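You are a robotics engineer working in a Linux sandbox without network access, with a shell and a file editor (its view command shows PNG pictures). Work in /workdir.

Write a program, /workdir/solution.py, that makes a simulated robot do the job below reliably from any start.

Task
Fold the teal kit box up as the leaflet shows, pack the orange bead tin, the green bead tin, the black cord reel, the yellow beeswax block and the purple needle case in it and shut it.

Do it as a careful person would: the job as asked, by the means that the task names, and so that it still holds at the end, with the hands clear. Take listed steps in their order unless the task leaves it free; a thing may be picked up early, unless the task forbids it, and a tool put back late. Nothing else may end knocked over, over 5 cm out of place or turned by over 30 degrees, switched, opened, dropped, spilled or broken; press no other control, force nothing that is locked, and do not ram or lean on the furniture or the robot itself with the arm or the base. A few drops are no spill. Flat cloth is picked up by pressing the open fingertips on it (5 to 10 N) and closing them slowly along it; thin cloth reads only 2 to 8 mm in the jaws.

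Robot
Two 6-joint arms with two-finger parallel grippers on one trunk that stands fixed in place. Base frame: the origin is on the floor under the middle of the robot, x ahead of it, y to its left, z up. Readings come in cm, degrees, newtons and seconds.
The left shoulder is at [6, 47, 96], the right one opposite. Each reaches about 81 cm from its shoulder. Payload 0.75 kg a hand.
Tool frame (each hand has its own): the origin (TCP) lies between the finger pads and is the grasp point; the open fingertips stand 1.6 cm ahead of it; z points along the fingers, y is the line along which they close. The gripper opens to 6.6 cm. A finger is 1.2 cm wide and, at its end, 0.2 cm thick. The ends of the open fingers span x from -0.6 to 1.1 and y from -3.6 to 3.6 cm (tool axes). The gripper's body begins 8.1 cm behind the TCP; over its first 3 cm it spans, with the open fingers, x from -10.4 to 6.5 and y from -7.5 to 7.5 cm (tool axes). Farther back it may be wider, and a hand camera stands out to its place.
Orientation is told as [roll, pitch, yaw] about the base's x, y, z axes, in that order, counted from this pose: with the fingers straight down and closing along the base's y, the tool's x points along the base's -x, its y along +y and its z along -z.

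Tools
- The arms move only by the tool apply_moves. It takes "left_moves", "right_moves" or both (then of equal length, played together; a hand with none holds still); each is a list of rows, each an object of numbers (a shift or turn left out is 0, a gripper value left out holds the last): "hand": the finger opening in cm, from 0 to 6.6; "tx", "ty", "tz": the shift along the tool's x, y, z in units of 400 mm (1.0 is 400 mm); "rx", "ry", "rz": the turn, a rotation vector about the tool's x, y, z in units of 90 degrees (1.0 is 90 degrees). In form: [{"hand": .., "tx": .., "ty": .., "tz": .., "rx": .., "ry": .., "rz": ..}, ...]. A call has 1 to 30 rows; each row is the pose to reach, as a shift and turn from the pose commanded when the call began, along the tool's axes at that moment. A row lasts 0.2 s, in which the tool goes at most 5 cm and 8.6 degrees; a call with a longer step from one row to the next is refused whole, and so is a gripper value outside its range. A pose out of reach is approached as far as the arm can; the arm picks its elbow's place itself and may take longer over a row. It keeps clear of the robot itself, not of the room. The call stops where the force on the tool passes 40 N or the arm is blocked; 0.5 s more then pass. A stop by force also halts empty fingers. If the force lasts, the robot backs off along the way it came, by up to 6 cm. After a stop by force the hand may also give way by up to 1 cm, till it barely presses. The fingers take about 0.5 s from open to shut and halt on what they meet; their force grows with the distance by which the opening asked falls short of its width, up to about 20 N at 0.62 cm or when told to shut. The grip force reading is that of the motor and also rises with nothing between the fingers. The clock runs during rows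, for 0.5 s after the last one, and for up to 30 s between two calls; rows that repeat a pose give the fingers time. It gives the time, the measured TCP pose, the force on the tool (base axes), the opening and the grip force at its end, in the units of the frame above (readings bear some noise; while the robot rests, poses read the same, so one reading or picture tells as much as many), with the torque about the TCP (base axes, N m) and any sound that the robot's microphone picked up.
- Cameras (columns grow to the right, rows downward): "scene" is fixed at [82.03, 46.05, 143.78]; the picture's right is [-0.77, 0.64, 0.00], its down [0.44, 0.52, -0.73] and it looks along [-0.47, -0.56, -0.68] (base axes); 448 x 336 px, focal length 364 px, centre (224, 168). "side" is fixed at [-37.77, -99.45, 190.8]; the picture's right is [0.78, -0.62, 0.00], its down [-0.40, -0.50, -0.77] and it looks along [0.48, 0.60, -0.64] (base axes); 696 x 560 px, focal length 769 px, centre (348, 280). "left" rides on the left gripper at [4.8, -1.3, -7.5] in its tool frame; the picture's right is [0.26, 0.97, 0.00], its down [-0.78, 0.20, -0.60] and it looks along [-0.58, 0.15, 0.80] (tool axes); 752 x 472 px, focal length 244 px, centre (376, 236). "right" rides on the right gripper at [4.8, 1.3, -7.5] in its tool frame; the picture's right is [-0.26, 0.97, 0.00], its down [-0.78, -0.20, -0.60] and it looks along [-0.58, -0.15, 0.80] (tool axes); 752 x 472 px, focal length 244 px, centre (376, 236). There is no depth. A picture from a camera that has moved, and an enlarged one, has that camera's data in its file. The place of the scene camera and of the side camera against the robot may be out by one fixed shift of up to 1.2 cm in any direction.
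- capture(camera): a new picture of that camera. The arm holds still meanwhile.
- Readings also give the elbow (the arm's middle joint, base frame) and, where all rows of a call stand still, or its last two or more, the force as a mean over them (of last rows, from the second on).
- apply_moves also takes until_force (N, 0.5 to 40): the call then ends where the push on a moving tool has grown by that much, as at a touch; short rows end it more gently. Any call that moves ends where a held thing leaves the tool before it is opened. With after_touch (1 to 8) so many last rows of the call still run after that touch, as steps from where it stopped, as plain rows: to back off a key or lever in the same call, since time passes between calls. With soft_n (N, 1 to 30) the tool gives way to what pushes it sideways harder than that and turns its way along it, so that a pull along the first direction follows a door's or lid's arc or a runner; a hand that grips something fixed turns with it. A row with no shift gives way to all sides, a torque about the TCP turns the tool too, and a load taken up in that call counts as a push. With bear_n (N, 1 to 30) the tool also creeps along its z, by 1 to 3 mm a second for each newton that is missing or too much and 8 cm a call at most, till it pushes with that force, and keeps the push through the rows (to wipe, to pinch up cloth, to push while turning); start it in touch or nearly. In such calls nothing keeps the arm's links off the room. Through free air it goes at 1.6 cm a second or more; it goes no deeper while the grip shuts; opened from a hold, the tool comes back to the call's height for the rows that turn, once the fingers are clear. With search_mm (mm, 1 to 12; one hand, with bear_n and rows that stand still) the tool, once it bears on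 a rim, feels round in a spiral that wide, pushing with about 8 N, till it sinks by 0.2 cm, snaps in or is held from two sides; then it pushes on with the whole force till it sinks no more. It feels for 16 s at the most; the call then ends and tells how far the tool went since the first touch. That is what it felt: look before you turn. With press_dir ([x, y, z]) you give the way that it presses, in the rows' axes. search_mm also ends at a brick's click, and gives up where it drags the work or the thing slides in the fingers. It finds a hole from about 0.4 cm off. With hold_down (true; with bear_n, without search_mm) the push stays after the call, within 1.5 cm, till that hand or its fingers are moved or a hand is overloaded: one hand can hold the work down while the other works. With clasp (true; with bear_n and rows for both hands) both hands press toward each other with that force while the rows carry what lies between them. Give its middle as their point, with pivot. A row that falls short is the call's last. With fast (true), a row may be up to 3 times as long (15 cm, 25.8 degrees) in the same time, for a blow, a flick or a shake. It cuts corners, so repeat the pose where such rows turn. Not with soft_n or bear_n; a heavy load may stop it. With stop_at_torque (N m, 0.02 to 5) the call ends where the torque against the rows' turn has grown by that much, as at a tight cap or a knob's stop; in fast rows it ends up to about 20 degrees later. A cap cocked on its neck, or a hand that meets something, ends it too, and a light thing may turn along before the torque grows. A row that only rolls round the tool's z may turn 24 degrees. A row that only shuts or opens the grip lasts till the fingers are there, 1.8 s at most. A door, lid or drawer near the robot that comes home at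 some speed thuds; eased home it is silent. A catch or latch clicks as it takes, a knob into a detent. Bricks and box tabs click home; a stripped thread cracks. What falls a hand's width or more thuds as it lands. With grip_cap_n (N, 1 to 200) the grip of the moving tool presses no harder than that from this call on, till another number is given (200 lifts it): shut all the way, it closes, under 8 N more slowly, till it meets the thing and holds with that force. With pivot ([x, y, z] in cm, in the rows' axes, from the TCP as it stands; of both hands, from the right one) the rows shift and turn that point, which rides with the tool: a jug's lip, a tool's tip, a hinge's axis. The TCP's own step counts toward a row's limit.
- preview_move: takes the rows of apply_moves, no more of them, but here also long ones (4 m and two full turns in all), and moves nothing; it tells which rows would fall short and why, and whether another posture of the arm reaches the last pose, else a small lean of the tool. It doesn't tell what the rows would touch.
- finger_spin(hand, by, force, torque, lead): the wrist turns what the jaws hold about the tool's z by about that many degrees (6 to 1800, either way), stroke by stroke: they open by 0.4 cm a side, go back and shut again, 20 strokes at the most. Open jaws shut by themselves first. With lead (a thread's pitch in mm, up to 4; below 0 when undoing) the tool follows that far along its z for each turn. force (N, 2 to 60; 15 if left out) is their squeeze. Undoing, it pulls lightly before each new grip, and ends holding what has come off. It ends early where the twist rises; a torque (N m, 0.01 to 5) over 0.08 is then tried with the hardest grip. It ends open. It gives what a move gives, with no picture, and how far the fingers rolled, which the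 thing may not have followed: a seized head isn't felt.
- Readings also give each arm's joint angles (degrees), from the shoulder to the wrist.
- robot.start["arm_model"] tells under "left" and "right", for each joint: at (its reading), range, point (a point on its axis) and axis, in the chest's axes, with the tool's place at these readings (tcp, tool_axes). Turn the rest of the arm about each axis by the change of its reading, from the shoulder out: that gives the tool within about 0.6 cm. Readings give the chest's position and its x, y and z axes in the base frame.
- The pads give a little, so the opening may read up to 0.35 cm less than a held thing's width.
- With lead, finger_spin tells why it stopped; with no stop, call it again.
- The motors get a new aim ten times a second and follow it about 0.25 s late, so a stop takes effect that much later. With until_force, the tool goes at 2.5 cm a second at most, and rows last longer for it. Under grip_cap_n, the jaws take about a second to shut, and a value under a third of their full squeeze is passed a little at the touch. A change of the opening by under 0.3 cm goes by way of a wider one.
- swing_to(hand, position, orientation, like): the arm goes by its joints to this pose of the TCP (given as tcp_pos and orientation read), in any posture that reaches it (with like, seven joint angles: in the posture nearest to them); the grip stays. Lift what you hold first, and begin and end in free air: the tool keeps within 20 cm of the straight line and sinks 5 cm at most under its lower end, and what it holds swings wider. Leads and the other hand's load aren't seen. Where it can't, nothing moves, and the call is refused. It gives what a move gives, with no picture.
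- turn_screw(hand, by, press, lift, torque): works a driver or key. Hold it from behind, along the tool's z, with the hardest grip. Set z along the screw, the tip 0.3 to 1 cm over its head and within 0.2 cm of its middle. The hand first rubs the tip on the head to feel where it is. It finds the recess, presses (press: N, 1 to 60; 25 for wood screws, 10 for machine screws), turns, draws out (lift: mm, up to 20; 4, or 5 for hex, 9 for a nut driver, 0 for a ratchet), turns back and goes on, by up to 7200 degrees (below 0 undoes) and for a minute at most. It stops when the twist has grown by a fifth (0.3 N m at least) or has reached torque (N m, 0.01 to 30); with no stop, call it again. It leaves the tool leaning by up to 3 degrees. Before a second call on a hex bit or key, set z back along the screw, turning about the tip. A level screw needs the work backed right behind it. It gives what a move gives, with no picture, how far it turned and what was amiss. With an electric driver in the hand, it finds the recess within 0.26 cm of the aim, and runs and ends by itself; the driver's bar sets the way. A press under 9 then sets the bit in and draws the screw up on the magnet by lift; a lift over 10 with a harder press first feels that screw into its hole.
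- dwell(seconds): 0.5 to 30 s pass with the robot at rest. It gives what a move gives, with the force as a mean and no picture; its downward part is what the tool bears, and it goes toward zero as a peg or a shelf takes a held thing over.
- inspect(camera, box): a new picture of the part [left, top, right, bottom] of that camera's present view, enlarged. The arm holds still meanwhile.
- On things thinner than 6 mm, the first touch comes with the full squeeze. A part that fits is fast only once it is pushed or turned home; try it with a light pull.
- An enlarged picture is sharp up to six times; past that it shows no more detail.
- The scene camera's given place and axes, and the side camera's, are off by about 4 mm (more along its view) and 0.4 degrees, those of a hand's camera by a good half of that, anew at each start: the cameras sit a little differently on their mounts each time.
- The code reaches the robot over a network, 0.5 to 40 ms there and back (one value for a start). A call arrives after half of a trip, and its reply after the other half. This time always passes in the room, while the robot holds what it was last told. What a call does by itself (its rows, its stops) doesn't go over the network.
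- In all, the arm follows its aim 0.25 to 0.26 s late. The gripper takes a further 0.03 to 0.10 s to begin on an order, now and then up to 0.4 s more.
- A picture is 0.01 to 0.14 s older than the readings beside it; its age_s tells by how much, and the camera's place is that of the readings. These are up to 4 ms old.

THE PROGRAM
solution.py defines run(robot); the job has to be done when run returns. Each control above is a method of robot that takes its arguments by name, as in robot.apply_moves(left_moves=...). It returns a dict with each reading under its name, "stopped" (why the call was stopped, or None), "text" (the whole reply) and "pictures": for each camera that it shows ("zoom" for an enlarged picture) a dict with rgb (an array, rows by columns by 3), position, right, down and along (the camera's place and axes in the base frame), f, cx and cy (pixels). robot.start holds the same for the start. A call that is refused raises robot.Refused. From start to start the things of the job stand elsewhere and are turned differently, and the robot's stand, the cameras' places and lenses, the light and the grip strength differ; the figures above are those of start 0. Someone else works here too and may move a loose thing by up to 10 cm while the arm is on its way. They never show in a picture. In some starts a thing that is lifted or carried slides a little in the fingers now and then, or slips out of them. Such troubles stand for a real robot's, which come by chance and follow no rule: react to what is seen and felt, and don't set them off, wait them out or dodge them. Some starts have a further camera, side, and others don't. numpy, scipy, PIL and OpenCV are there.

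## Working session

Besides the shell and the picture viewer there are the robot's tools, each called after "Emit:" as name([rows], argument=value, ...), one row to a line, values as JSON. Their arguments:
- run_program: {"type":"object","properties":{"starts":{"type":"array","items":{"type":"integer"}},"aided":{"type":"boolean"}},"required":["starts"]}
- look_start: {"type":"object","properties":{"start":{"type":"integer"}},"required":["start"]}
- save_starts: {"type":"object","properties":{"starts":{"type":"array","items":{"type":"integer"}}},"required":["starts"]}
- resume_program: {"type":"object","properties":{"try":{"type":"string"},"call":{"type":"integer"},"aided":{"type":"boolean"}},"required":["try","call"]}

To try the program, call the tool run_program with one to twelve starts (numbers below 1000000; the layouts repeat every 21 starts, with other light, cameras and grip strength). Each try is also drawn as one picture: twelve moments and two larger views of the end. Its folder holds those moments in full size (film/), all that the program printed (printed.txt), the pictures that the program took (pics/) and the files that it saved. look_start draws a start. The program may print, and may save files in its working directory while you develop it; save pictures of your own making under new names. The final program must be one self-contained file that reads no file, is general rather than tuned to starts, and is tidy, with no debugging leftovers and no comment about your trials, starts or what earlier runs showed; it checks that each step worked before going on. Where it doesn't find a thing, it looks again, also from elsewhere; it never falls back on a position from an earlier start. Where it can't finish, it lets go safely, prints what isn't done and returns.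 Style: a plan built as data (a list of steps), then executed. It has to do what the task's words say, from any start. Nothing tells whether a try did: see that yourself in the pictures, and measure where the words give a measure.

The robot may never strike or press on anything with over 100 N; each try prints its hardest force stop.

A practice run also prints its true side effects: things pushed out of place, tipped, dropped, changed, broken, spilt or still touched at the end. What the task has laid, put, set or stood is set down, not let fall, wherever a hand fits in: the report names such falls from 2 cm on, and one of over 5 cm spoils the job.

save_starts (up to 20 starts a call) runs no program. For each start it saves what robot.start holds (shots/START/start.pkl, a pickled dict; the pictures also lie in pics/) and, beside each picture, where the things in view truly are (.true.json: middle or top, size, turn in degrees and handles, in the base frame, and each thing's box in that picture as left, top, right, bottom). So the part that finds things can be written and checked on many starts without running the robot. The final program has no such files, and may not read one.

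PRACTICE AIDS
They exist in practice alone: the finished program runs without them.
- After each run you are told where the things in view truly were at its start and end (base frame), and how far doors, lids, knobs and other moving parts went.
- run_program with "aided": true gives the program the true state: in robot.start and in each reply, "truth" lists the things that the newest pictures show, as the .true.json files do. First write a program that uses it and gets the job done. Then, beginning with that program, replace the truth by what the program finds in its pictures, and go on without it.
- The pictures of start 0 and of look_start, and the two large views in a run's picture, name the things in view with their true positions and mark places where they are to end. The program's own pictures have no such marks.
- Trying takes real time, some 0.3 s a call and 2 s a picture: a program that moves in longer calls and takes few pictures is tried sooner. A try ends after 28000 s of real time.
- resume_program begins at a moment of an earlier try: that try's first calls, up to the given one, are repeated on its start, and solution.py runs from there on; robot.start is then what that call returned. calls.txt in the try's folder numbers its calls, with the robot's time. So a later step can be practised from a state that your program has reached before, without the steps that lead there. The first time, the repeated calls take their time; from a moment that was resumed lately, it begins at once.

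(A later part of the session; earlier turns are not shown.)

```bash
cd /workdir && sed -n 268,298p src/e_job.py; echo -------; cat src/c_room.py
```

```text
        return False

    def update(self, box):
        """Takes a new state of the box; what is packed goes along with it."""
        for thing in filter(self.inside, self.things):
            self.things[thing][:2] = box.at(*(on_table(self.things[thing]) - self.box.origin) @ self.box.axes)[:2]
        self.box = box

    # ------------------------------------------------------------ moving the box

    def loose_things(self):
        return [thing for thing in self.things if not self.inside(thing)]

    def inside(self, thing):
        x, y, _ = (on_table(self.things[thing]) - self.box.origin) @ self.box.axes
        return abs(x) < 7.3 and -4.4 < y < 4.8 and self.box['front wall'] > UPRIGHT

    def gaps(self, points, places):
        """How far each loose thing is from the low ones of these points, at each place of the box."""
        points, axes = points[points[:, 2] < TABLE + 3], turn(places[:, 2:] * UP)
        return {thing: distance_to(np.einsum('ni,nij->nj', on_table(self.things[thing]) - places * [1, 1, 0], axes), points)
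                - thing.radius for thing in self.loose_things()}

    def crowding(self, points, places):
        """What it costs that these points come near the loose things, at each place of the box."""
        return sum((np.clip(4 - gap, 0, 3) / 3 + (gap < 1.5) * (1 + 40 * (thing in self.stuck))
                    for thing, gap in self.gaps(points, places).items()), np.zeros(len(places)))

    def fitness(self, task, box, places):
        """The leeway that a task has at each place of the box, for each of its choices."""
        box = box.moved(ZERO)
-------


# ---------------------------------------------------------------- seeing the table and the things

class Thing(NamedTuple):
    """Its hue and vividness are the angle and length of its tint; the slot is its place in the box."""
    name: str
    length: float
    width: float
    height: float
    hue: tuple
    vivid: tuple
    slot: tuple

    @property
    def radius(self):
        return self.length / 2 if self.length == self.width else np.hypot(self.length, self.width) / 2


THINGS = [Thing('yellow beeswax block', 4.0, 2.8, 1.8, (-79, 12), (0.45, 3), (-3.7, -2.0, 0)),
          Thing('purple needle case', 5.8, 2.0, 1.7, (66, 20), (0.25, 3), (3.0, -2.0, 0)),
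          Thing('orange bead tin', 3.7, 3.7, 2.0, (-22, 20), (0.3, 3), (-4.1, 2.2, 90)),
          Thing('green bead tin', 3.7, 3.7, 2.0, (-153, 14), (0.3, 3), (4.1, 2.2, 90)),
          Thing('black cord reel', 3.0, 3.0, 2.2, (-50, 15), (0.13, 0.4), (0, 2.5, 0))]


def grid_points(corner, shape, cell, height):
    xs, ys = np.mgrid[:shape[0], :shape[1]] * cell
    return np.dstack([xs + corner[0], ys + corner[1], np.full(shape, TABLE + height)])


class TopView:
    """Pictures merged into one from straight above, in colours relative to the bare table's."""

    def __init__(self, views, points, bare):
        layers = [np.full(points.shape, np.nan)]
        for view in views:
            table = view.colours(bare[None])[0]
            if np.isfinite(table[:, 0]).sum() > 15:
                layers.append(np.log(view.colours(points) / np.nanmedian(table, 0)))
        count = np.isfinite(layers).sum(0)
        logs = np.nan_to_num(np.take_along_axis(np.sort(layers, 0), count[None] // 2, 0)[0])
        tint = logs[..., 0] - logs[..., 1] + 1j * (logs[..., 2] - logs[..., 1])
        self.points, self.seen = points, count[..., 0] > 0
        self.hue, self.vivid, self.light = np.degrees(np.angle(tint)), abs(tint), logs.max(2)
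        self.teal = (abs(wrap(self.hue - 168)) < 16) & (self.vivid > 0.1)
        self.odd = (self.vivid > 0.11) | (self.light < -0.7)

    def like(self, thing):
        in_range = (self.vivid > thing.vivid[0]) & (self.vivid < thing.vivid[1]) & (self.light > -0.9)
        return np.exp(-0.5 * (wrap(self.hue - thing.hue[0]) / thing.hue[1]) ** 2) * in_range


def disc(outer, inner=-1.0):
    size = int(outer)
    distance = np.hypot(*np.mgrid[-size:size + 1, -size:size + 1])
    kernel = (distance <= outer) & (distance > inner)
    return kernel / kernel.sum()


def spot_thing(thing, top, allowed):
    """Where a patch of the thing's colour and size stands alone, if anywhere."""
    cell = top.points[1, 0, 0] - top.points[0, 0, 0]
    like, ring = top.like(thing), disc((thing.radius + 1.3) / cell, (thing.radius + 0.5) / cell)
    score = cv2.filter2D(like, -1, disc(thing.width * 0.42 / cell))
    score = allowed * (score - cv2.filter2D(like + 0.7 * (top.odd & ~top.teal), -1, ring))
    if score.max() < 0.22:
        return None
    best = ndimage.label(score > 0.85 * score.max())[0]
    return top.points[best == best.flat[score.argmax()]].mean(0)[:2]


def measure_thing(thing, view, near, bare):
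    """A thing's middle and the direction of its length, from its outline in a close picture."""
    top = TopView([view], grid_points(near - 6, (120, 120), 0.1, thing.height / 2), bare)
    distance = norm(top.points[..., :2] - near, axis=2)
    solid = ndimage.binary_fill_holes(top.odd & ~top.teal & (distance < thing.radius + 1.5))
    labels = ndimage.label(ndimage.binary_opening(solid, disc(4) > 0))[0]
    votes = np.bincount(labels.ravel(), (distance < thing.width / 2).ravel())[1:]
    if not votes.any():
        return None
    blob = labels == votes.argmax() + 1
    middle, sides, angle = cv2.minAreaRect(top.points[blob][:, :2].astype(np.float32))
    fits = all(-0.6 < seen - true < 2.0 for seen, true in zip(sorted(sides), (thing.width, thing.length)))
    if not fits or not top.seen[ndimage.binary_dilation(blob, iterations=2)].all():
        return None
    if max(THINGS, key=lambda other: top.like(other)[blob].sum()) is not thing:
        return None
    return np.array([*middle, angle + 90 * (sides[1] > sides[0])])


# ---------------------------------------------------------------- the room

def block(xs, ys, zs):
    return [(x, y, z) for x in xs for y in ys for z in zs]


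HAND_BODY = np.array(block((-2.7, 1.9), (-7.6, 7.6), (-7.1, -9.9)) + block((6.6,), (-3.3, 3.3), (-6.8,))
                     + block((-11.9,), (-2.7, 2.7), (-9.2, -13.6)) + block((-4.3, 2.5), (0,), (-16, -23)))
WHOLE_HAND = np.concatenate([HAND_BODY, block((0,), (-3.4, 0, 3.4), (TIP, -1)) + block((0,), (-5.5, 0, 5.5), (-4, -7))
                             + block((-9, -6, 4), (-2.7, 2.7), (-8,))])
TABLE_EDGE, PLATFORM_EDGE, PLATFORM_TOP, MAST_FRONT = 24.5, 20.3, 83.3, 13.0
LEAFLET_SLOPE, CLUTTER_HEIGHT = 0.3, 9.0
MAP_CORNER, MAP_CELL, MAP_SHAPE = np.array([10.0, -40.0]), 0.25, (300, 440)
MAP_POINTS = grid_points(MAP_CORNER, MAP_SHAPE, MAP_CELL, 0)


def lookup(image, points):
    cells = ((points[..., :2] - MAP_CORNER) / MAP_CELL + 0.5).astype(int)
    return image[np.clip(cells[..., 0], 0, MAP_SHAPE[0] - 1), np.clip(cells[..., 1], 0, MAP_SHAPE[1] - 1)]


def distance_to(points, others):
    return KDTree(others[:, :2]).query(points[..., :2])[0]


class Room:
    """What stands in the way of the hands and of the box."""

    def __init__(self):
        self.to_clutter, self.far_edge = np.full(MAP_SHAPE, 50.0), np.full(MAP_SHAPE, 63.0)
        self.table, self.rightmost = None, -24.0

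    def chart(self, views, box):
        """Maps the bare table and whatever large stands on it behind the box and to its left."""
        x, y = MAP_POINTS[..., 0], MAP_POINTS[..., 1]
        to_box = distance_to(MAP_POINTS, box.points(FACES))
        top = TopView(views, MAP_POINTS, MAP_POINTS[(to_box > 2.5) & (to_box < 5.5) & (x > 25)][::9])
        white = (top.vivid > 0.06) & (abs(top.hue - 105) < 50) & (x > 60)
        odd = (top.odd | white | ~top.seen) & (to_box > 1.8)
        labels = ndimage.label(ndimage.binary_closing(odd & ((x > 63) | (x > 28) & (y > 22)), iterations=2))[0]
        clutter = (np.bincount(labels.ravel()) * MAP_CELL ** 2 > 45)[labels] & (labels > 0)
        self.to_clutter = ndimage.distance_transform_edt(~clutter) * MAP_CELL
        edge = np.where(clutter & (x > 60), x, 76).min(0)
        self.far_edge = np.tile(ndimage.minimum_filter1d(edge, int(10 / MAP_CELL)), (MAP_SHAPE[0], 1))
        self.table = MAP_POINTS[~odd & (x > 25) & (x < 62) & (y > -24) & (self.to_clutter > 2)][::23]

    def bare(self, box):
        """Points of the table that the box doesn't cover."""
        return self.table[distance_to(self.table, box.points(FACES)) > 4]

    def leeway(self, side, tcp, rot):
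        """How much room (about in cm) the arm has to spare in these poses, and its joint angles."""
        q, stretch = inverse(side, tcp, rot)
        body = tcp[..., None, :] + HAND_BODY @ np.swapaxes(rot, -1, -2)
        x, height = body[..., 0], body[..., 2] - TABLE
        room = np.minimum.reduce([np.maximum(x - PLATFORM_EDGE, body[..., 2] - PLATFORM_TOP), x - MAST_FRONT,
                                  lookup(self.far_edge, body) + LEAFLET_SLOPE * height - x,
                                  np.maximum(lookup(self.to_clutter, body) - 1, height - CLUTTER_HEIGHT)]).min(-1)
        joints = np.degrees(np.minimum(q - JOINT_LOW, JOINT_HIGH - q)).min(-1) / 5
        on_top = np.maximum(tcp[..., 0] - TABLE_EDGE, tcp[..., 2] - TABLE - 3)
        return np.minimum.reduce([room, joints, on_top, 58.8 - stretch, stretch - 25]), q

    def leeway_at(self, side, ways, places):
        """The least leeway along waypoints that belong to something at the origin, at each place of it."""
        axes, origins = turn(places[:, 2:] * UP), places * [1, 1, 0]
        least, joints = np.full(len(places), 9.0), np.full((len(places), 6), np.nan)
        for way in ways:
            i = np.flatnonzero(least > -2)
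            if len(i):
                room, q = self.leeway(side, origins[i] + axes[i] @ way.tcp, axes[i] @ way.rot)
                least[i] = np.minimum(least[i], np.where((abs(q - joints[i]) > 2.6).any(1), -9, room))
                joints[i] = q
        return least

    def clearance(self, side, tcps, rots, box, floor=3.0):
        """The leeway in each pose of a way through free air, over the table's things and the box."""
        room, q = self.leeway(side, tcps, rots)
        hand = tcps[:, None] + WHOLE_HAND @ np.swapaxes(rots, -1, -2)
        height = hand[..., 2] - TABLE
        room = np.minimum(room, height.min(1) - floor)
        room = np.minimum(room, np.maximum(lookup(self.to_clutter, hand) - 0.5, height - CLUTTER_HEIGHT).min(1))
        if box:
            room = np.minimum(room, KDTree(box.points(FACES)).query(hand)[0].min(1) - 1.2)
        return np.where(abs(np.diff(q, axis=0, prepend=q[:1])).max(1) > 2.6, -9, room)

    def gap_at(self, box, places):
        """How far the card stays from the clutter, the robot and the table's right end with the box at each place."""
        outline = box.moved(ZERO).points(EDGES[::11])
        points = outline @ np.swapaxes(turn(places[:, 2:] * UP), 1, 2) + (places * [1, 1, 0])[:, None]
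        nearest = np.where(outline[:, 2] > TABLE + 2, PLATFORM_EDGE + 1, MAST_FRONT + 1)
        overhang = points[..., 1].mean(1) - self.rightmost
        return np.minimum(np.minimum(lookup(self.to_clutter, points), points[..., 0] - nearest).min(1), overhang - 1)


# ---------------------------------------------------------------- looking

BEST_PIXEL = np.array([376.0, 120.0])
HAND_PICTURE = np.array([752, 472])


def clear_of_fingers(side, local):
    """Which points, given in a hand camera's axes, that camera can see."""
    clear = np.zeros(HAND_PICTURE[::-1], np.uint8)
    clear[8:-8, 8:-8] = 1
    cv2.fillPoly(clear, [np.int32(o * HAND_LENS[0] + HAND_LENS[1]) for o in finger_outlines(side)], 0)
    pixels = HAND_LENS[1] + HAND_LENS[0] * local[..., :2] / np.maximum(local[..., 2:], 0.1)
    pixels = np.clip(pixels, 0, HAND_PICTURE - 1).astype(int)
    return clear[pixels[..., 1], pixels[..., 0]] > 0


def zoom_box(arm, points):
    """The part of a hand camera's picture that just holds these points."""
    way = arm.where(ZERO)
    local = (points - way.point - way.rot @ arm.mount[0]) @ way.rot @ arm.mount[1]
    pixels = np.clip(HAND_LENS[1] + HAND_LENS[0] * local[:, :2] / np.maximum(local[:, 2:], 0.1), 0, HAND_PICTURE)
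    half = HAND_PICTURE * np.clip(((np.ptp(pixels, axis=0) + 50) / HAND_PICTURE).max(), 0.35, 0.99) / 2
    middle = np.clip((pixels.min(0) + pixels.max(0)) / 2, half, HAND_PICTURE - half)
    return [int(value) for value in (*(middle - half), *(middle + half))]


class Lookouts:
    """Poses from which a hand's camera is aimed at one of some spots, with room to spare."""

    def __init__(self, arm, room, box, spots, distances, slants):
        self.arm = arm
        ray = arm.mount[1] @ [*(BEST_PIXEL - HAND_LENS[1]) / HAND_LENS[0], 1]
        upright = aim_tool(-UP, Y) @ aim_tool(ray, Y).T
        tilts = turn([slant * level(way) for slant in slants for way in range(0, 360, 45 if slant else 360)])
        rots = (tilts[:, None] @ turn(np.arange(0, 360, 30)[:, None] * UP) @ upright).reshape(-1, 3, 3)
        sights = rots @ ray / norm(ray)
        eyes = np.concatenate([spot - distance * sights for spot in spots for distance in distances])
        rots, sights = (np.concatenate([a] * len(spots) * len(distances)) for a in (rots, sights))
        tcps = eyes - rots @ arm.mount[0]
        spare, joints = room.leeway(arm.side, tcps, rots)
        hand = tcps[:, None] + WHOLE_HAND @ np.swapaxes(rots, -1, -2)
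        good = (spare > 2) & (hand[..., 2].min(1) > TABLE + 9)
        if box:
            good &= KDTree(box.points(FACES)).query(hand)[0].min(1) > 4
        if not good.any():
            raise Trouble(f'the {arm.side} hand has no place to look from')
        self.eyes, self.rots, self.sights, self.tcps, self.joints = (a[good] for a in (eyes, rots, sights, tcps, joints))

    def sees(self, points):
        """Which of the points each pose has in view."""
        return clear_of_fingers(self.arm.side, (points - self.eyes[:, None]) @ (self.rots @ self.arm.mount[1]))

    @property
    def effort(self):
        return abs(self.joints - self.arm.joints).max(1)

    def way(self, i):
        return Way(self.tcps[i], self.rots[i], ZERO)
```

```bash
cd /workdir && cat dev/harness.py; echo ------; cat dev/extra.py; cat sec.sh lid.sh iw.sh
```

```text
# ---- development harness
import time as _time, pickle as _pickle, base64 as _b64, traceback as _tb, zlib as _zlib
SHORT=dict(zip(NAMES[1:],'FW WT IW BW LID FL LS LF LB LW RS RF RB RW'.split()))
def _f(v):
    if isinstance(v,np.ndarray): return str(np.round(v,2).tolist()).replace(' ','')
    return '%.2f'%v if isinstance(v,(float,np.floating)) else str(v)
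class Spy:
    def __init__(s,r): s.r,s.start,s.Refused,s.n,s.T,s.t,s.pics=r,r.start,r.Refused,CALL0[0],{},r.start.get('time',0),0; s.eat(r.start)
    def eat(s,rep):
        s.t=rep.get('time',s.t)
        for t in rep.get('truth',[]): s.T[t['name'].replace('teal kit box ','').replace('lid wing','wing').replace('lid flap','flap')]=t
    def __getattr__(s,name):
        def f(**k):
            s.n+=1; rep=getattr(s.r,name)(**k); s.eat(rep)
            if rep.get('stopped'): LOG.append('  STOP '+rep['stopped'][:130])
            if rep.get('heard'): LOG.append('  heard '+str(rep['heard']))
            return rep
        return f
LOG=[]; CALL0=[0]
def _true(spy,names=None):
    T=spy.T
    if 'teal kit box' not in T: return ''
    b=T['teal kit box']; return ' '.join('%s%.0f'%(v,T[k]['now']) for k,v in SHORT.items() if k in T and (k in names if names else abs(T[k]['now'])>1))+' @%.1f,%.1f,%.0f t%.0f'%(*b['centre'][:2],b['yaw'],b['tilt'])
def _note(s,*v):
    a=s.active; names=list(getattr(s,'cur',Task).outcome)
    if names and names[0] in('wall top','front wall'): names=['front wall','wall top','inner wall']
    if names and names[0] in('back wall',): names=['back wall','lid','flap']
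    LOG.append('  %d %s w%.2f g%.0f F%.0f/%.0f | %s'%(s.robot.n,' '.join(map(_f,v)),a.width,a.squeeze,a.reply[a.side+'_contact_force'][2],a.reply[('left','right')[a.side=='left']+'_contact_force'][2],_true(s.robot,names or ['x'])))
    open('log.txt','w').write('\n'.join(LOG))
Job.note=_note
def _state(job,plan):
    return dict(err=[a.errors for a in job.arms],box=job.box.state,things={t.name:p for t,p in job.things.items()},parked=job.parked,rightmost=job.room.rightmost,
        clutter=_zlib.compress(np.packbits(job.room.to_clutter==0).tobytes()),edge=job.room.far_edge[0].astype(np.float16),table=job.room.table.astype(np.float16),step=len(plan),mount=[a.mount for a in job.arms],sent=[tuple(a.sent) for a in job.arms])
def _restore(job,plan,c):
    for a,e,m,sent in zip(job.arms,c['err'],c['mount'],c['sent']): a.errors=e; a.mount=m; a.take_stock(); a.sent=Way(*sent)
    job.box=Box(c['box']); job.things={t:c['things'][t.name] for t in THINGS}; job.parked=c['parked']; job.room.rightmost=c['rightmost']
    m=np.unpackbits(np.frombuffer(_zlib.decompress(c['clutter']),np.uint8))[:MAP_SHAPE[0]*MAP_SHAPE[1]].reshape(MAP_SHAPE)>0
    job.room.to_clutter=ndimage.distance_transform_edt(~m)*MAP_CELL; job.room.far_edge=np.tile(c['edge'].astype(float),(MAP_SHAPE[0],1)); job.room.table=c['table'].astype(float)
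    del plan[:len(plan)-c['step']]
_attempt=Job.attempt
def _att(job,tasks):
    job.cur=tasks[0]; LOG.append('# %s call %d t=%.0f'%(tasks[0].name,job.robot.n,job.robot.t))
    open('ck_%d.pkl'%job.robot.n,'wb').write(_pickle.dumps(_state(job,job.plan)))
    try: _attempt(job,tasks)
    finally:
        LOG.append('= est '+' '.join('%s%.0f'%(v,job.box[k]) for k,v in SHORT.items() if abs(job.box[k])>1)+' @%.1f,%.1f,%.0f'%tuple(job.box.place)); LOG.append('= tru '+_true(job.robot))
        SUM.append(SHORT.get(tasks[0].name,tasks[0].name.split()[0])+('%.0f'%job.box[tasks[0].name] if tasks[0].name in SHORT else '+' if tasks[0].done(job) else '-')); job.note('end')
    if _time.time()-T0>LIMIT: raise Trouble('dev time limit')
Job.attempt=_att
SUM=[]; T0=_time.time()
def print(*a): LOG.append('! '+' '.join(map(str,a))[:300]); SUM.append('!')
def run(robot):
    import builtins
    CK=None
    if robot.start.get('time',0)>5:
        CALL0[0],CK=CKS[min(CKS,key=lambda T:abs(T-robot.start['time']))]
        c=_pickle.loads(_b64.b64decode(CK)); robot.start['pictures']={s:dict(position=ZERO,right=X,down=Y,along=UP) for s in SHOULDER}
    job,plan=Job(Spy(robot)),make_plan(); job.plan=plan
    try:
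        if CK: _restore(job,plan,c)
        else:
            job.survey(); T=job.robot.T
            LOG.append('survey '+_f(job.box.place)+' '+_true(job.robot)+' '+' '.join(_f(p[:2]-T[t.name]['centre'][:2]) for t,p in job.things.items() if t.name in T))
            cv2.imwrite('map.png',(np.exp(TopView(job.views,MAP_POINTS,job.room.bare(job.box)).light)*120*(1+0*MAP_POINTS[...,0])+100*(job.room.to_clutter==0))[::-1,::-1].clip(0,255).astype(np.uint8))
        while plan and len(make_plan())-len(plan)<STOP:
            job.carry_out(plan[0][1],[t for _,ts in plan[1:] for t in ts]); plan.pop(0)
        open('ck_%d.pkl'%job.robot.n,'wb').write(_pickle.dumps(_state(job,plan))); LOG.append('# fin call %d t=%.0f'%(job.robot.n,job.robot.t))
    except Trouble as e: LOG.append('TROUBLE %s'%e); SUM.append('TROUBLE %s'%str(e)[:80]); job.let_go()
    except Exception: LOG.append(_tb.format_exc()); SUM.append('CRASH '+_tb.format_exc()[-200:])
    open('log.txt','w').write('\n'.join(LOG))
    builtins.print(*SUM,'| calls',job.robot.n,'t %.0f real %.0f cpu %.0f'%(job.robot.t,_time.time()-T0,_time.process_time()))
------
_n2=Job.note
def _note2(s,*v):
    if v[0] in('over','lead','pressed','raised'):
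        r=s.robot.capture(camera='right'); cv2.imwrite('r%d.png'%s.robot.n,r['pictures']['right']['rgb'][::,::,::-1])
    if v[0] in('roll','upright','narrow'):
        v=(*v[:2],_true(s.robot,['left side','left front ear','right side','right front ear']).split('@')[0],*v[2:])
    if v[0] in('over','lead','home','pressed'):
        v=(*v,_true(s.robot,['left wing','left back ear','right wing','right back ear']).split('@')[0])
    _n2(s,*v)
Job.note=_note2
#!/bin/bash
# sec.sh RUN START 'task regex' [count] [skip]
awk -v pat="^# ($3)" '/^# /{p=($0~pat)} p' runs/$1_start$2/log.txt | grep -v " end \| look " | sed 's/the force on the tool passed its limit at/F/; s/(the readings.*//; s/; the commanded.*//' | grep -v "^! .*stopped" | tail -n +${5:-1} | head -${4:-60} | cut -c1-220
#!/bin/bash
# lid.sh RUN START task last first
./sec.sh $1 $2 "$3" 900 | awk -v m=${4:-1} -v k=${5:-1} '/^# /{n++} n>=k&&n<=m' | grep -v "carry\|aside\|measured\|held thing\|dragged" | sed 's/^ *[0-9]* //; s/\[\[\([-0-9.,]*\)\],\[\([-0-9.,]*\)\]\]/(\1 \2)/; s/ | / /; s/  */ /g; s/\([0-9]\.[0-9]\)[0-9]/\1/g; s/FW[0-9]* WT[0-9]* IW[0-9]* //; s/ t0//'
#!/bin/bash
# iw.sh RUN START attempts
./sec.sh $1 $2 'inner wall' 900 | awk -v m=${3:-1} -v k=${4:-1} '/^# /{n++} n>=k&&n<=m' | grep -v "carry\|aside\|measured\|route\|held thing\|dragged" | sed 's/^ *[0-9]* //; s/@.*//; s/\[\[\([-0-9.,]*\)\],\[\([-0-9.,]*\)\]\]/(\1 \2)/; s/ | / /; s/  */ /g; s/\([0-9]\.[0-9]\)[0-9]/\1/g'
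```

```bash
cd /workdir && for s in 7 0 3; do echo "== $s"; ./lid.sh 090 $s 'lid' 2; done; for s in 0 1 2 3 4 5 6 7 9; do tail -1 runs/090_start$s/printed.txt | cut -c1-600; done
```

```text
== 7
# lid call 829 t=1400
route [34.0,16.0,0.0] 2.8 6.6 1 w6.5 g0 F-4/1 BW37 LID-0 FL54 @42.4,8.0,-19
hold [-0.0,0.0,-0.2] 17.8 w3.4 g0 F18/-5 BW36 LID-0 FL54 @34.7,15.7,-1
over (-8.9,17.4 -4.3,12.8) LB84 LW99 RB86 RW98 w6.5 g0 F-3/18 BW36 LID24 FL54 @34.7,15.3,-1 t1
bend (-7.9,14.6 -4.3,12.4) w4.2 g1 F2/16 BW36 LID26 FL79 @34.7,15.3,-1
bend (-7.8,14.1 -4.3,12.4) w3.9 g1 F1/16 BW36 LID27 FL88 @34.7,15.3,-1
bend (-7.3,13.4 -4.6,12.4) w2.8 g7 F2/17 BW36 LID27 FL118 @34.7,15.3,-1 t1
bend (-7.4,13.3 -4.5,12.4) w3.0 g2 F2/17 BW36 LID27 FL112 @34.7,15.3,-1
bend (-7.4,13.1 -4.6,12.5) w2.8 g4 F2/17 BW36 LID28 FL116 @34.7,15.3,-1
bend (-7.4,13.2 -4.8,12.8) w2.5 g2 F3/21 BW36 LID28 FL113 @34.7,15.5,-1
over (-8.7,17.3 -4.1,12.6) LB84 LW99 RB86 RW98 w6.5 g0 F-2/19 BW36 LID25 FL68 @34.7,15.5,-1
bend (-7.5,14.3 -3.8,12.1) w4.2 g0 F1/19 BW36 LID25 FL89 @34.7,15.5,-1
bend (-7.5,13.8 -3.9,12.1) w3.9 g1 F1/18 BW36 LID27 FL98 @34.7,15.5,-1
bend (-7.2,13.4 -4.1,12.2) w3.3 g1 F2/18 BW36 LID28 FL109 @34.7,15.5,-1
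bend (-6.9,13.0 -4.0,12.2) w3.0 g2 F3/18 BW36 LID27 FL120 @34.7,15.5,-1
bend (-6.8,12.8 -4.1,12.3) w2.7 g2 F2/18 BW36 LID27 FL127 @34.7,15.5,-1
bend (-6.4,12.5 -4.0,12.2) w2.4 g3 F3/18 BW36 LID27 FL135 @34.7,15.5,-1
lead 132 (-8.4,10.9 -6.2,11.2) LB84 LW99 RB86 RW98 w2.1 g4 F1/19 BW36 LID42 FL136 @34.7,15.6,0
lead 144 (-9.9,9.2 -7.4,10.0) LB84 LW99 RB86 RW98 w2.5 g2 F1/16 BW36 LID53 FL124 @34.8,15.6,0
lead 158 (-10.9,6.8 -8.7,8.1) LB84 LW99 RB86 RW98 w2.6 g3 F4/-3 BW36 LID67 FL121 @34.9,15.6,0
lead 168 (-11.1,4.8 -9.1,6.5) LB84 LW99 RB86 RW98 w2.5 g2 F3/-3 BW36 LID78 FL121 @34.9,15.6,0
home (-11.5,4.6 -8.7,5.5) LB84 LW99 RB86 RW98 w2.9 g0 F-3/-3 BW36 LID88 FL90 @34.7,16.0,-2
home (-12.3,4.8 -8.8,5.0) LB84 LW99 RB86 RW98 w3.5 g0 F-3/-3 BW36 LID90 FL90 @34.6,15.7,-1
home (-12.7,5.2 -9.2,4.5) LB84 LW99 RB86 RW98 w3.6 g0 F-3/-3 BW36 LID93 FL87 @34.6,15.7,0
pressed (-12.6,4.8 -9.1,4.0) LB84 LW99 RB86 RW98 w3.5 g0 F6/-1 BW36 LID96 FL84 @34.6,15.7,0
= est BW87 LID91 FL61 LS90 LF90 LB83 LW98 RS90 RF90 RB86 RW98 @33.5,15.9,-1
= tru BW87 LID96 FL84 LS90 LF90 LB89 LW99 RS90 RF90 RB89 RW98 @34.4,15.9,-1
== 0
# lid call 704 t=1165
hold [-0.1,-0.0,-0.4] 20.4 w3.4 g0 F20/1 BW40 LID0 FL52 @33.4,18.6,0
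over (-8.8,17.5 -4.2,12.7) LB86 LW100 RB85 RW98 w6.6 g0 F-3/18 BW40 LID26 FL52 @33.4,18.5,0 t1
bend (-7.6,14.7 -3.9,12.4) w4.2 g1 F1/17 BW40 LID26 FL79 @33.3,18.1,0
bend (-7.6,14.1 -4.1,12.4) w3.9 g1 F3/16 BW40 LID27 FL91 @33.3,18.1,0
bend (-7.5,13.8 -4.2,12.5) w3.5 g1 F3/18 BW40 LID28 FL98 @33.3,18.1,0
bend (-7.4,13.5 -4.2,12.6) w3.2 g2 F4/18 BW40 LID34 FL101 @33.3,18.1,0
bend (-6.9,13.1 -4.1,12.5) w2.9 g1 F3/18 BW40 LID45 FL103 @33.3,18.1,0
bend (-6.7,12.9 -4.1,12.5) w2.5 g2 F4/17 BW40 LID48 FL108 @33.3,18.1,0
over (-8.7,17.3 -4.1,12.5) LB86 LW100 RB85 RW98 w6.5 g0 F3/18 BW40 LID32 FL58 @33.3,18.1,0
bend (-7.5,14.3 -3.9,12.1) w4.2 g1 F3/18 BW40 LID38 FL74 @33.3,18.1,0
bend (-7.5,13.8 -3.9,12.1) w3.9 g1 F2/18 BW40 LID43 FL81 @33.3,18.1,0
bend (-7.4,13.5 -4.0,12.2) w3.6 g2 F2/17 BW40 LID46 FL86 @33.3,18.1,0
bend (-7.1,13.1 -4.1,12.2) w3.1 g2 F2/18 BW40 LID50 FL95 @33.3,18.1,0
bend (-7.0,12.9 -4.2,12.3) w2.8 g1 F1/22 BW40 LID53 FL93 @33.3,18.2,0
bend (-6.8,13.1 -4.3,12.7) w2.5 g1 F2/21 BW40 LID56 FL86 @33.3,18.2,0
over (-8.6,17.3 -4.1,12.6) LB86 LW100 RB85 RW98 w6.5 g0 F3/20 BW40 LID41 FL58 @33.3,18.2,0
bend (-7.6,14.1 -3.9,11.9) w4.3 g0 F4/20 BW40 LID48 FL64 @33.3,18.2,0
bend (-7.5,13.6 -4.0,11.9) w3.9 g1 F2/20 BW40 LID51 FL72 @33.3,18.2,0
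bend (-7.4,13.3 -4.0,12.0) w3.5 g1 F2/20 BW40 LID54 FL77 @33.3,18.2,0
bend (-7.2,12.9 -4.1,12.0) w3.2 g1 F2/20 BW40 LID59 FL81 @33.3,18.2,0
bend (-6.9,12.6 -4.1,12.0) w2.8 g0 F3/19 BW40 LID64 FL84 @33.4,18.2,0
bend (-6.7,12.4 -4.2,12.1) w2.5 g1 F2/22 BW40 LID66 FL89 @33.4,18.3,0
! lid: the flap slips from the fingers
= est BW49 LID37 FL54 LS90 LF90 LB86 LW98 RS90 RF90 RB86 RW94 @33.9,18.3,0
= tru BW50 LID37 FL58 LS90 LF90 LB86 LW100 RS90 RF90 RB86 RW97 @33.3,18.3,0
# lid call 758 t=1228
hold [-0.0,-0.1,-0.4] 21.7 w3.5 g0 F22/2 BW50 LID37 FL58 @33.3,18.3,0
over (-7.5,17.0 -2.9,12.4) LB86 LW100 RB86 RW97 w6.5 g0 F-4/21 BW50 LID45 FL58 @33.4,18.3,0
bend (-6.2,14.3 -2.6,12.1) w4.2 g1 F1/21 BW50 LID53 FL64 @33.4,18.3,0
bend (-6.2,13.8 -2.6,12.1) w3.9 g1 F1/22 BW50 LID57 FL69 @33.4,18.3,0
bend (-6.0,13.4 -2.7,12.1) w3.5 g0 F2/22 BW50 LID61 FL74 @33.4,18.3,0
bend (-5.9,13.1 -2.8,12.2) w3.2 g1 F2/21 BW50 LID64 FL78 @33.4,18.3,0
bend (-5.6,12.8 -2.9,12.2) w2.8 g1 F1/21 BW50 LID66 FL85 @33.4,18.3,0
bend (-5.5,12.7 -3.0,12.4) w2.5 g0 F-1/20 BW50 LID66 FL84 @33.4,18.5,0
over (-7.5,17.0 -2.8,12.4) LB86 LW100 RB86 RW97 w6.5 g0 F3/20 BW50 LID50 FL58 @33.4,18.6,0
bend (-6.2,14.1 -2.6,11.9) w4.2 g1 F2/19 BW50 LID54 FL61 @33.4,18.6,0
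bend (-6.1,13.7 -2.6,12.0) w3.8 g1 F0/20 BW50 LID58 FL67 @33.4,18.6,0
bend (-6.0,13.3 -2.7,12.0) w3.6 g1 F1/19 BW50 LID61 FL71 @33.4,18.6,0
bend (-5.9,13.0 -2.8,12.1) w3.2 g0 F2/19 BW50 LID64 FL75 @33.4,18.6,0
bend (-5.7,12.8 -2.9,12.1) w2.9 g1 F3/19 BW50 LID66 FL81 @33.4,18.6,0
bend (-5.5,12.5 -3.0,12.2) w2.5 g1 F2/18 BW50 LID66 FL90 @33.4,18.6,0
over (-7.5,17.1 -2.9,12.5) LB86 LW100 RB86 RW97 w6.5 g0 F3/19 BW50 LID49 FL58 @33.4,18.6,0
bend (-6.2,14.0 -2.5,11.8) w4.2 g0 F2/18 BW50 LID55 FL63 @33.4,18.6,0
bend (-6.1,13.5 -2.6,11.9) w3.8 g1 F1/19 BW50 LID59 FL67 @33.4,18.6,0
bend (-6.0,13.2 -2.7,11.9) w3.5 g1 F2/18 BW50 LID62 FL71 @33.4,18.7,0
bend (-5.9,12.9 -2.7,11.9) w3.2 g1 F2/17 BW50 LID66 FL76 @33.4,18.7,0
bend (-5.6,12.6 -2.7,11.9) w2.9 g4 F2/18 BW50 LID66 FL88 @33.4,18.7,0
bend (-5.4,12.5 -2.9,12.1) w2.5 g1 F4/22 BW50 LID66 FL90 @33.5,18.8,1
! lid: the flap slips from the fingers
= est BW45 LID43 FL57 LS90 LF90 LB88 LW98 RS90 RF90 RB88 RW97 @34.1,19.0,2
= tru BW50 LID38 FL58 LS90 LF90 LB86 LW100 RS90 RF90 RB86 RW97 @33.5,18.8,2
== 3
# lid call 761 t=1223
hold [0.0,-0.0,-0.0] 20.9 w3.5 g0 F21/1 BW39 LID-0 FL52 @35.6,5.7,-40
over (-8.8,17.2 -4.2,12.5) LB86 LW100 RB86 RW98 w6.5 g0 F3/20 BW39 LID27 FL52 @35.6,5.8,-40
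bend (-8.5,14.0 -4.9,11.8) w4.2 g1 F-0/20 BW39 LID34 FL62 @35.6,5.8,-40
bend (-8.6,13.2 -5.1,11.4) w3.9 g1 F-0/20 BW39 LID36 FL78 @35.6,5.8,-40
bend (-8.6,12.8 -5.2,11.5) w3.6 g1 F-0/20 BW39 LID40 FL84 @35.6,5.8,-40
bend (-8.3,12.5 -5.2,11.5) w3.3 g1 F1/20 BW39 LID48 FL86 @35.6,5.8,-40
bend (-8.0,12.3 -5.2,11.6) w2.9 g1 F1/19 BW39 LID53 FL87 @35.6,5.8,-40
bend (-7.7,12.3 -5.1,11.9) w2.5 g1 F2/19 BW39 LID58 FL83 @35.6,5.8,-40
over (-8.9,17.5 -4.3,12.8) LB86 LW100 RB86 RW98 w6.5 g0 F-2/20 BW39 LID39 FL55 @35.6,5.8,-40
bend (-8.0,13.8 -4.3,11.6) w4.2 g0 F0/20 BW39 LID46 FL58 @35.6,5.8,-40
bend (-8.1,12.9 -4.5,11.2) w3.9 g1 F-2/19 BW39 LID54 FL65 @35.6,5.8,-40
bend (-8.0,12.6 -4.7,11.3) w3.5 g1 F-1/19 BW39 LID57 FL70 @35.6,5.8,-40
bend (-7.8,12.2 -4.7,11.3) w3.2 g1 F-0/19 BW39 LID62 FL73 @35.6,5.8,-40
bend (-7.5,12.1 -4.7,11.5) w2.8 g1 F-0/19 BW39 LID64 FL78 @35.6,5.8,-40
bend (-7.3,12.0 -4.9,11.7) w2.4 g1 F1/19 BW39 LID64 FL83 @35.6,5.8,-40
over (-8.7,17.3 -4.0,12.7) LB86 LW100 RB86 RW98 w6.5 g0 F3/19 BW39 LID44 FL55 @35.6,5.8,-40
bend (-7.9,13.8 -4.2,11.5) w4.2 g0 F0/20 BW39 LID50 FL55 @35.6,5.8,-40
bend (-8.1,12.8 -4.5,11.1) w3.9 g1 F-1/19 BW39 LID58 FL61 @35.6,5.8,-40
bend (-7.9,12.3 -4.6,11.0) w3.5 g1 F-2/19 BW39 LID63 FL66 @35.6,5.8,-40
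bend (-7.8,12.0 -4.6,11.1) w3.3 g1 F0/19 BW39 LID64 FL76 @35.6,5.8,-40
bend (-7.6,11.9 -4.7,11.2) w2.9 g1 F1/20 BW39 LID64 FL84 @35.6,5.8,-40
bend (-7.4,11.9 -4.8,11.6) w2.6 g1 F2/19 BW39 LID64 FL86 @35.6,5.8,-40
! lid: the flap slips from the fingers
= est BW43 LID43 FL54 LS90 LF90 LB86 LW99 RS90 RF90 RB87 RW94 @35.8,5.8,-38
= tru BW50 LID36 FL55 LS89 LF90 LB86 LW100 RS89 RF90 RB86 RW98 @35.5,5.5,-38
# lid call 808 t=1282
hold [0.0,-0.0,-0.0] 21.2 w3.5 g0 F21/1 BW50 LID36 FL55 @35.5,5.5,-38
over (-6.9,17.2 -2.2,12.5) LB86 LW100 RB86 RW98 w6.6 g0 F-5/21 BW50 LID45 FL55 @35.5,5.5,-38
bend (-6.2,13.8 -2.6,11.6) w4.2 g0 F1/20 BW50 LID58 FL69 @35.5,5.5,-38
bend (-6.4,12.8 -2.8,11.1) w3.9 g2 F-0/20 BW50 LID66 FL77 @35.5,5.5,-38
bend (-6.2,12.5 -2.8,11.1) w3.6 g2 F-1/21 BW50 LID66 FL89 @35.5,5.5,-38
bend (-6.1,12.3 -2.9,11.4) w3.2 g1 F1/20 BW50 LID66 FL95 @35.5,5.5,-38
bend (-5.9,12.1 -3.0,11.5) w2.9 g1 F2/20 BW50 LID66 FL102 @35.5,5.5,-38
bend (-5.7,12.2 -3.1,11.8) w2.6 g2 F3/20 BW50 LID67 FL104 @35.5,5.5,-38
over (-6.9,16.9 -2.3,12.2) LB86 LW100 RB86 RW98 w6.6 g0 F0/19 BW50 LID46 FL57 @35.5,5.5,-38
bend (-6.1,13.6 -2.5,11.4) w4.2 g1 F0/21 BW50 LID60 FL70 @35.5,5.5,-38
bend (-6.1,12.8 -2.6,11.0) w3.9 g2 F-0/19 BW50 LID67 FL80 @35.5,5.5,-38
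bend (-6.1,12.5 -2.7,11.2) w3.6 g1 F-0/19 BW50 LID67 FL90 @35.5,5.5,-38
bend (-5.9,12.2 -2.8,11.2) w3.2 g1 F1/20 BW50 LID67 FL99 @35.5,5.5,-38
bend (-5.6,12.2 -2.7,11.5) w2.9 g2 F-3/26 BW50 LID65 FL106 @35.4,5.5,-39
bend (-5.5,12.3 -3.0,11.9) w2.5 g1 F1/25 BW50 LID67 FL101 @35.4,5.3,-39
over (-6.9,16.7 -2.3,12.1) LB86 LW100 RB86 RW98 w6.5 g0 F1/26 BW50 LID48 FL63 @35.4,5.4,-39
bend (-6.3,13.3 -2.7,11.1) w4.2 g1 F1/25 BW50 LID59 FL77 @35.4,5.4,-39
bend (-6.1,12.5 -2.6,10.8) w3.9 g1 F-1/25 BW50 LID67 FL90 @35.4,5.4,-39
bend (-6.0,12.1 -2.7,10.9) w3.5 g1 F-0/25 BW50 LID66 FL100 @35.4,5.4,-39
bend (-5.6,11.8 -2.7,10.9) w3.1 g3 F-1/25 BW50 LID66 FL114 @35.4,5.4,-39
bend (-5.7,11.7 -2.8,11.1) w2.8 g2 F1/25 BW50 LID66 FL115 @35.4,5.4,-39
bend (-5.5,11.7 -2.9,11.3) w2.6 g3 F1/26 BW50 LID67 FL118 @35.4,5.3,-40
lead 132 (-7.4,10.9 -4.7,11.2) LB86 LW99 RB86 RW97 w2.7 g4 F8/26 BW50 LID65 FL110 @35.4,5.4,-40
lead 144 (-8.3,9.7 -5.5,10.6) LB86 LW97 RB86 RW94 w2.9 g10 F24/26 BW50 LID64 FL117 @35.4,5.4,-40
! lid: the lid doesn't follow the fingers
= est BW47 LID40 FL64 LS90 LF90 LB88 LW98 RS90 RF90 RB88 RW99 @35.2,4.5,-38
= tru BW49 LID38 FL66 LS92 LF90 LB88 LW99 RS92 RF90 RB88 RW98 @35.1,4.6,-38
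LS23 LS48 LS69 LS82 RS19 LS86 RS37 RS68 RS81 LF81 RF82 LB87 RB85 WT8 WT26 WT63 FW34 IW96 LW6 LW62 LW100 RW35 RW67 RW97 FL33 FL54 BW41 yellow- yellow+ purple- purple+ orange- orange+ green- green+ black- black+ ! LID37 ! LID43 ! LID39 ! LID45 TROUBLE the lid doesn't stay as it should | calls 928 t 1427 real 1341 cpu 40
LS25 LS67 LS83 RS21 RS69 RS81 RS82 ! LF78 RF89 LB87 RB85 WT3 WT23 WT27 WT27 WT23 WT25 WT22 WT27 WT47 FW28 IW96 LW35 LW68 LW100 RW37 RW68 RW97 FL31 FL54 BW40 yellow- yellow+ purple+ orange+ green+ black- black+ ! LID45 ! LID43 ! LID43 ! LID43 TROUBLE the lid doesn't stay as it should | calls 933 t 1578 real 1381 cpu 37
! LS-1 ! LS-1 LS28 LS67 LS79 LS85 RS26 RS68 RS78 RS80 ! LF70 LF76 RF82 LB80 LB80 LB80 RB88 ! WT8 WT24 WT58 FW30 IW96 LW37 LW68 LW99 RW57 RW94 FL33 FL54 BW42 yellow+ purple- ! purple- ! purple- ! purple- ! purple- ! purple- ! purple- TROUBLE the purple needle case doesn't stay as it should | calls 998 t 1562 real 1311 cpu 56
LS26 LS68 LS84 RS20 RS24 RS68 ! RS83 RF78 LB86 RB86 LF74 WT12 WT21 ! WT25 WT56 FW31 IW96 LW7 LW61 LW101 RW35 RW69 RW98 FL33 FL54 BW39 yellow- yellow- yellow- yellow- yellow- yellow+ purple- purple+ orange+ green+ black- black+ ! LID43 ! LID40 ! LID40 ! LID35 TROUBLE the lid doesn't stay as it should | calls 1009 t 1521 real 1375 cpu 36
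RS29 RS68 RS82 LS30 LS68 LS82 LF78 RF77 LB84 RB86 WT4 WT18 WT20 WT41 WT62 FW34 ! IW5 ! IW59 IW96 LW7 LW65 LW99 RW54 RW68 RW97 ! FL-0 FL57 BW28 BW31 BW32 BW33 TROUBLE the back wall doesn't stay as it should | calls 703 t 1206 real 1061 cpu 33
LS19 LS68 LS82 RS21 RS54 RS68 RS83 LF78 RF76 LB84 RB80 RB80 RB80 WT5 ! WT11 WT34 WT63 FW24 IW96 LW34 LW69 LW101 ! RW5 RW40 RW69 RW98 FL36 FL55 BW2 BW3 BW5 BW5 TROUBLE the back wall doesn't stay as it should | calls 631 t 1171 real 1005 cpu 33
RS27 RS69 RS81 RS82 LS31 LS67 LS83 LF76 RF75 LB86 RB86 WT2 ! WT10 WT31 WT59 FW29 ! IW40 IW96 LW58 LW98 RW37 RW68 RW98 FL54 LB87 RB86 BW40 yellow+ purple- purple+ orange+ green- green+ ! black- black+ ! LID36 ! LID41 ! LID46 ! LID46 TROUBLE the lid doesn't stay as it should | calls 957 t 1506 real 1329 cpu 42
LS20 LS68 LS81 LS85 ! RS19 RS68 RS64 RS85 LF80 RF77 LB85 RB86 WT9 WT25 WT29 WT24 WT37 WT68 ! FW-1 FW35 IW71 IW96 LW33 LW68 LW99 RW37 RW68 RW98 ! FL1 FL35 FL54 BW36 yellow+ purple+ orange+ green+ black+ LID91 | calls 899 t 1494 real 1358 cpu 39
LS28 LS68 LS78 LS80 RS31 RS68 RS79 RS83 LF77 RF79 LB83 RB87 LB83 WT10 WT16 WT35 WT61 FW28 IW96 LW38 LW68 LW99 RW40 RW69 RW98 FL35 FL54 BW40 yellow- ! yellow- yellow- yellow+ purple+ orange+ green+ black- black+ ! LID38 ! LID41 ! LID45 ! LID48 TROUBLE the lid doesn't stay as it should | calls 952 t 1574 real 1435 cpu 41
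```

```bash
cd /workdir && grep -n "heard" runs/090_start7/log.txt | tail -3; ./lid.sh 090 4 'back wall' 4; ./lid.sh 090 5 'back wall' 1; ./lid.sh 090 0 'back wall' 1; ./sec.sh 090 5 'right back ear' 30; ls runs/090_start4 | head -30
```

```text
368:  heard click, click
# back wall call 579 t=1015
hold [-0.1,-0.0,-0.2] 18.9 w3.5 g0 F19/1 BW-1 LID0 FL57 @35.5,13.5,-10 t1
grip (16.8,1.7 16.9,1.6) w0.1 g33 F7/18 BW-1 LID-0 FL57 @35.5,13.5,-10
raised (-4.2,17.0 -4.0,17.2) w0.1 g33 F1/19 BW-1 LID31 FL33 @35.6,13.6,-10 t2
= est BW28 LID15 FL49 LS90 LF90 LB84 LW99 RS90 RF90 RB85 RW97 @35.8,13.3,-11
= tru BW30 LID13 FL50 LS90 LF90 LB84 LW99 RS90 RF90 RB85 RW97 @35.5,13.2,-11
# back wall call 637 t=1103
hold [-0.2,-0.1,-0.1] 21.4 w3.5 g0 F21/2 BW30 LID13 FL50 @35.5,13.2,-11
grip (12.5,11.9 12.6,11.9) w0.1 g33 F0/20 BW30 LID11 FL50 @35.5,13.2,-11 t1
raised (-4.1,17.1 -4.0,17.3) w0.1 g33 F-0/19 BW30 LID25 FL34 @35.5,12.9,-11 t3
= est BW31 LID15 FL49 LS90 LF90 LB84 LW99 RS90 RF90 RB85 RW96 @35.8,12.6,-11
= tru BW34 LID12 FL50 LS90 LF90 LB85 LW99 RS90 RF90 RB85 RW97 @35.5,12.5,-12
# back wall call 659 t=1136
hold [-0.3,-0.0,-0.1] 19.8 w3.5 g0 F20/2 BW34 LID12 FL50 @35.5,12.5,-12
grip (12.0,12.5 12.1,12.5) w0.1 g33 F2/20 BW34 LID10 FL50 @35.5,12.5,-12 t1
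raised (-4.1,17.1 -4.0,17.2) w0.1 g33 F-2/18 BW34 LID24 FL34 @35.4,12.2,-11 t2
= est BW32 LID15 FL49 LS90 LF90 LB84 LW99 RS90 RF90 RB85 RW97 @35.8,12.0,-12
= tru BW35 LID11 FL50 LS90 LF90 LB85 LW99 RS90 RF90 RB85 RW97 @35.4,11.9,-12
# back wall call 681 t=1171
hold [-0.1,0.0,-0.1] 21.5 w3.5 g0 F22/2 BW35 LID11 FL50 @35.4,11.9,-12
grip (11.6,12.7 11.7,12.7) w0.1 g33 F1/18 BW35 LID10 FL51 @35.4,11.7,-12 t1
raised (-4.3,17.0 -4.2,17.1) w0.1 g33 F-0/20 BW35 LID21 FL34 @35.4,11.7,-12 t2
= est BW33 LID15 FL48 LS90 LF90 LB85 LW99 RS90 RF90 RB85 RW97 @35.7,11.5,-12
= tru BW37 LID11 FL49 LS90 LF90 LB85 LW99 RS90 RF90 RB85 RW97 @35.3,11.4,-12
TROUBLE the back wall doesn't stay as it should
# back wall call 514 t=983
route [36.0,8.0,-40.0] 0.8 25.5 1 w6.5 g0 F1/-0 BW0 LID0 FL55 @56.7,21.8,120
route [36.0,8.0,-40.0] 0.8 25.5 1 w6.5 g0 F-3/2 BW0 LID0 FL55 @56.7,21.8,120
hold [0.1,-0.1,-0.2] 18.5 w3.5 g0 F18/2 BW-0 LID0 FL55 @36.4,7.6,-40
grip (17.0,1.7 17.2,1.6) w0.2 g24 F3/18 BW-0 LID0 FL58 @36.4,7.6,-40
raised (-3.8,17.1 -3.7,17.2) w0.2 g23 F0/20 BW-0 LID86 FL21 @36.4,7.9,-39 t14
= est BW2 LID39 FL49 LS90 LF90 LB83 LW99 RS90 RF90 RB80 RW97 @36.0,7.5,-40
= tru BW4 LID38 FL49 LS90 LF90 LB83 LW100 RS90 RF90 RB80 RW97 @36.2,7.3,-40
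# back wall call 502 t=885
route [34.0,20.0,0.0] 0.8 19.7 1 w6.5 g0 F-2/0 BW-0 LID-0 FL55 @56.0,21.7,119
hold [-0.1,-0.0,-0.3] 20.7 w3.5 g0 F21/3 BW-0 LID0 FL55 @33.3,19.5,0
grip (17.0,1.8 17.2,1.7) w0.2 g20 F3/20 BW-0 LID0 FL59 @33.3,19.5,0
raised (-4.3,17.1 -4.1,17.2) w0.2 g20 F1/19 BW-0 LID12 FL37 @33.5,19.5,-1 t1
= est BW41 FL52 LS90 LF90 LB87 LW99 RS90 RF90 RB85 RW96 @34.0,19.3,-1
= tru BW41 FL52 LS90 LF90 LB86 LW100 RS90 RF90 RB85 RW98 @33.5,19.5,-1
# right back ear call 184 t=333
  188 down [-0.3,0.24,-0.21] w6.44 g0 F17/1 | RB-6 @39.3,20.6,-103 t0
  189 swept w0.70 g2 F26/-1 | RB135 @39.1,20.6,-102 t0
= est LS79 LF77 LB84 RS78 RF77 RB80 @38.7,20.8,-103
= tru LS79 LF76 LB84 RS78 RF74 RB80 @38.8,20.5,-103 t0
# right back ear call 194 t=366
  198 down [-0.22,0.31,-0.16] w6.40 g0 F18/-0 | RB80 @38.7,20.6,-103 t0
  199 swept w0.62 g15 F26/-0 | RB132 @38.7,20.6,-103 t0
= est LS79 LF77 LB84 RS77 RF77 RB80 @38.2,20.7,-103
= tru LS79 LF76 LB84 RS77 RF74 RB80 @38.4,20.5,-103 t0
# right back ear call 204 t=407
  208 down [-0.26,0.49,-0.17] w6.44 g0 F18/0 | RB80 @38.2,20.7,-103 t0
  209 swept w0.74 g3 F25/-0 | RB133 @38.2,20.7,-103 t0
= est LS79 LF77 LB84 RS74 RF76 RB80 @37.8,21.0,-103
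= tru LS79 LF76 LB84 RS74 RF74 RB80 @37.9,20.7,-103 t0
calls.txt
ck_118.pkl
ck_128.pkl
ck_142.pkl
ck_151.pkl
ck_160.pkl
ck_170.pkl
ck_180.pkl
ck_210.pkl
ck_227.pkl
ck_239.pkl
ck_251.pkl
ck_263.pkl
ck_337.pkl
ck_362.pkl
ck_40.pkl
ck_401.pkl
ck_428.pkl
ck_460.pkl
ck_476.pkl
ck_488.pkl
ck_511.pkl
ck_521.pkl
ck_533.pkl
ck_550.pkl
ck_579.pkl
ck_62.pkl
ck_637.pkl
ck_659.pkl
ck_681.pkl
```

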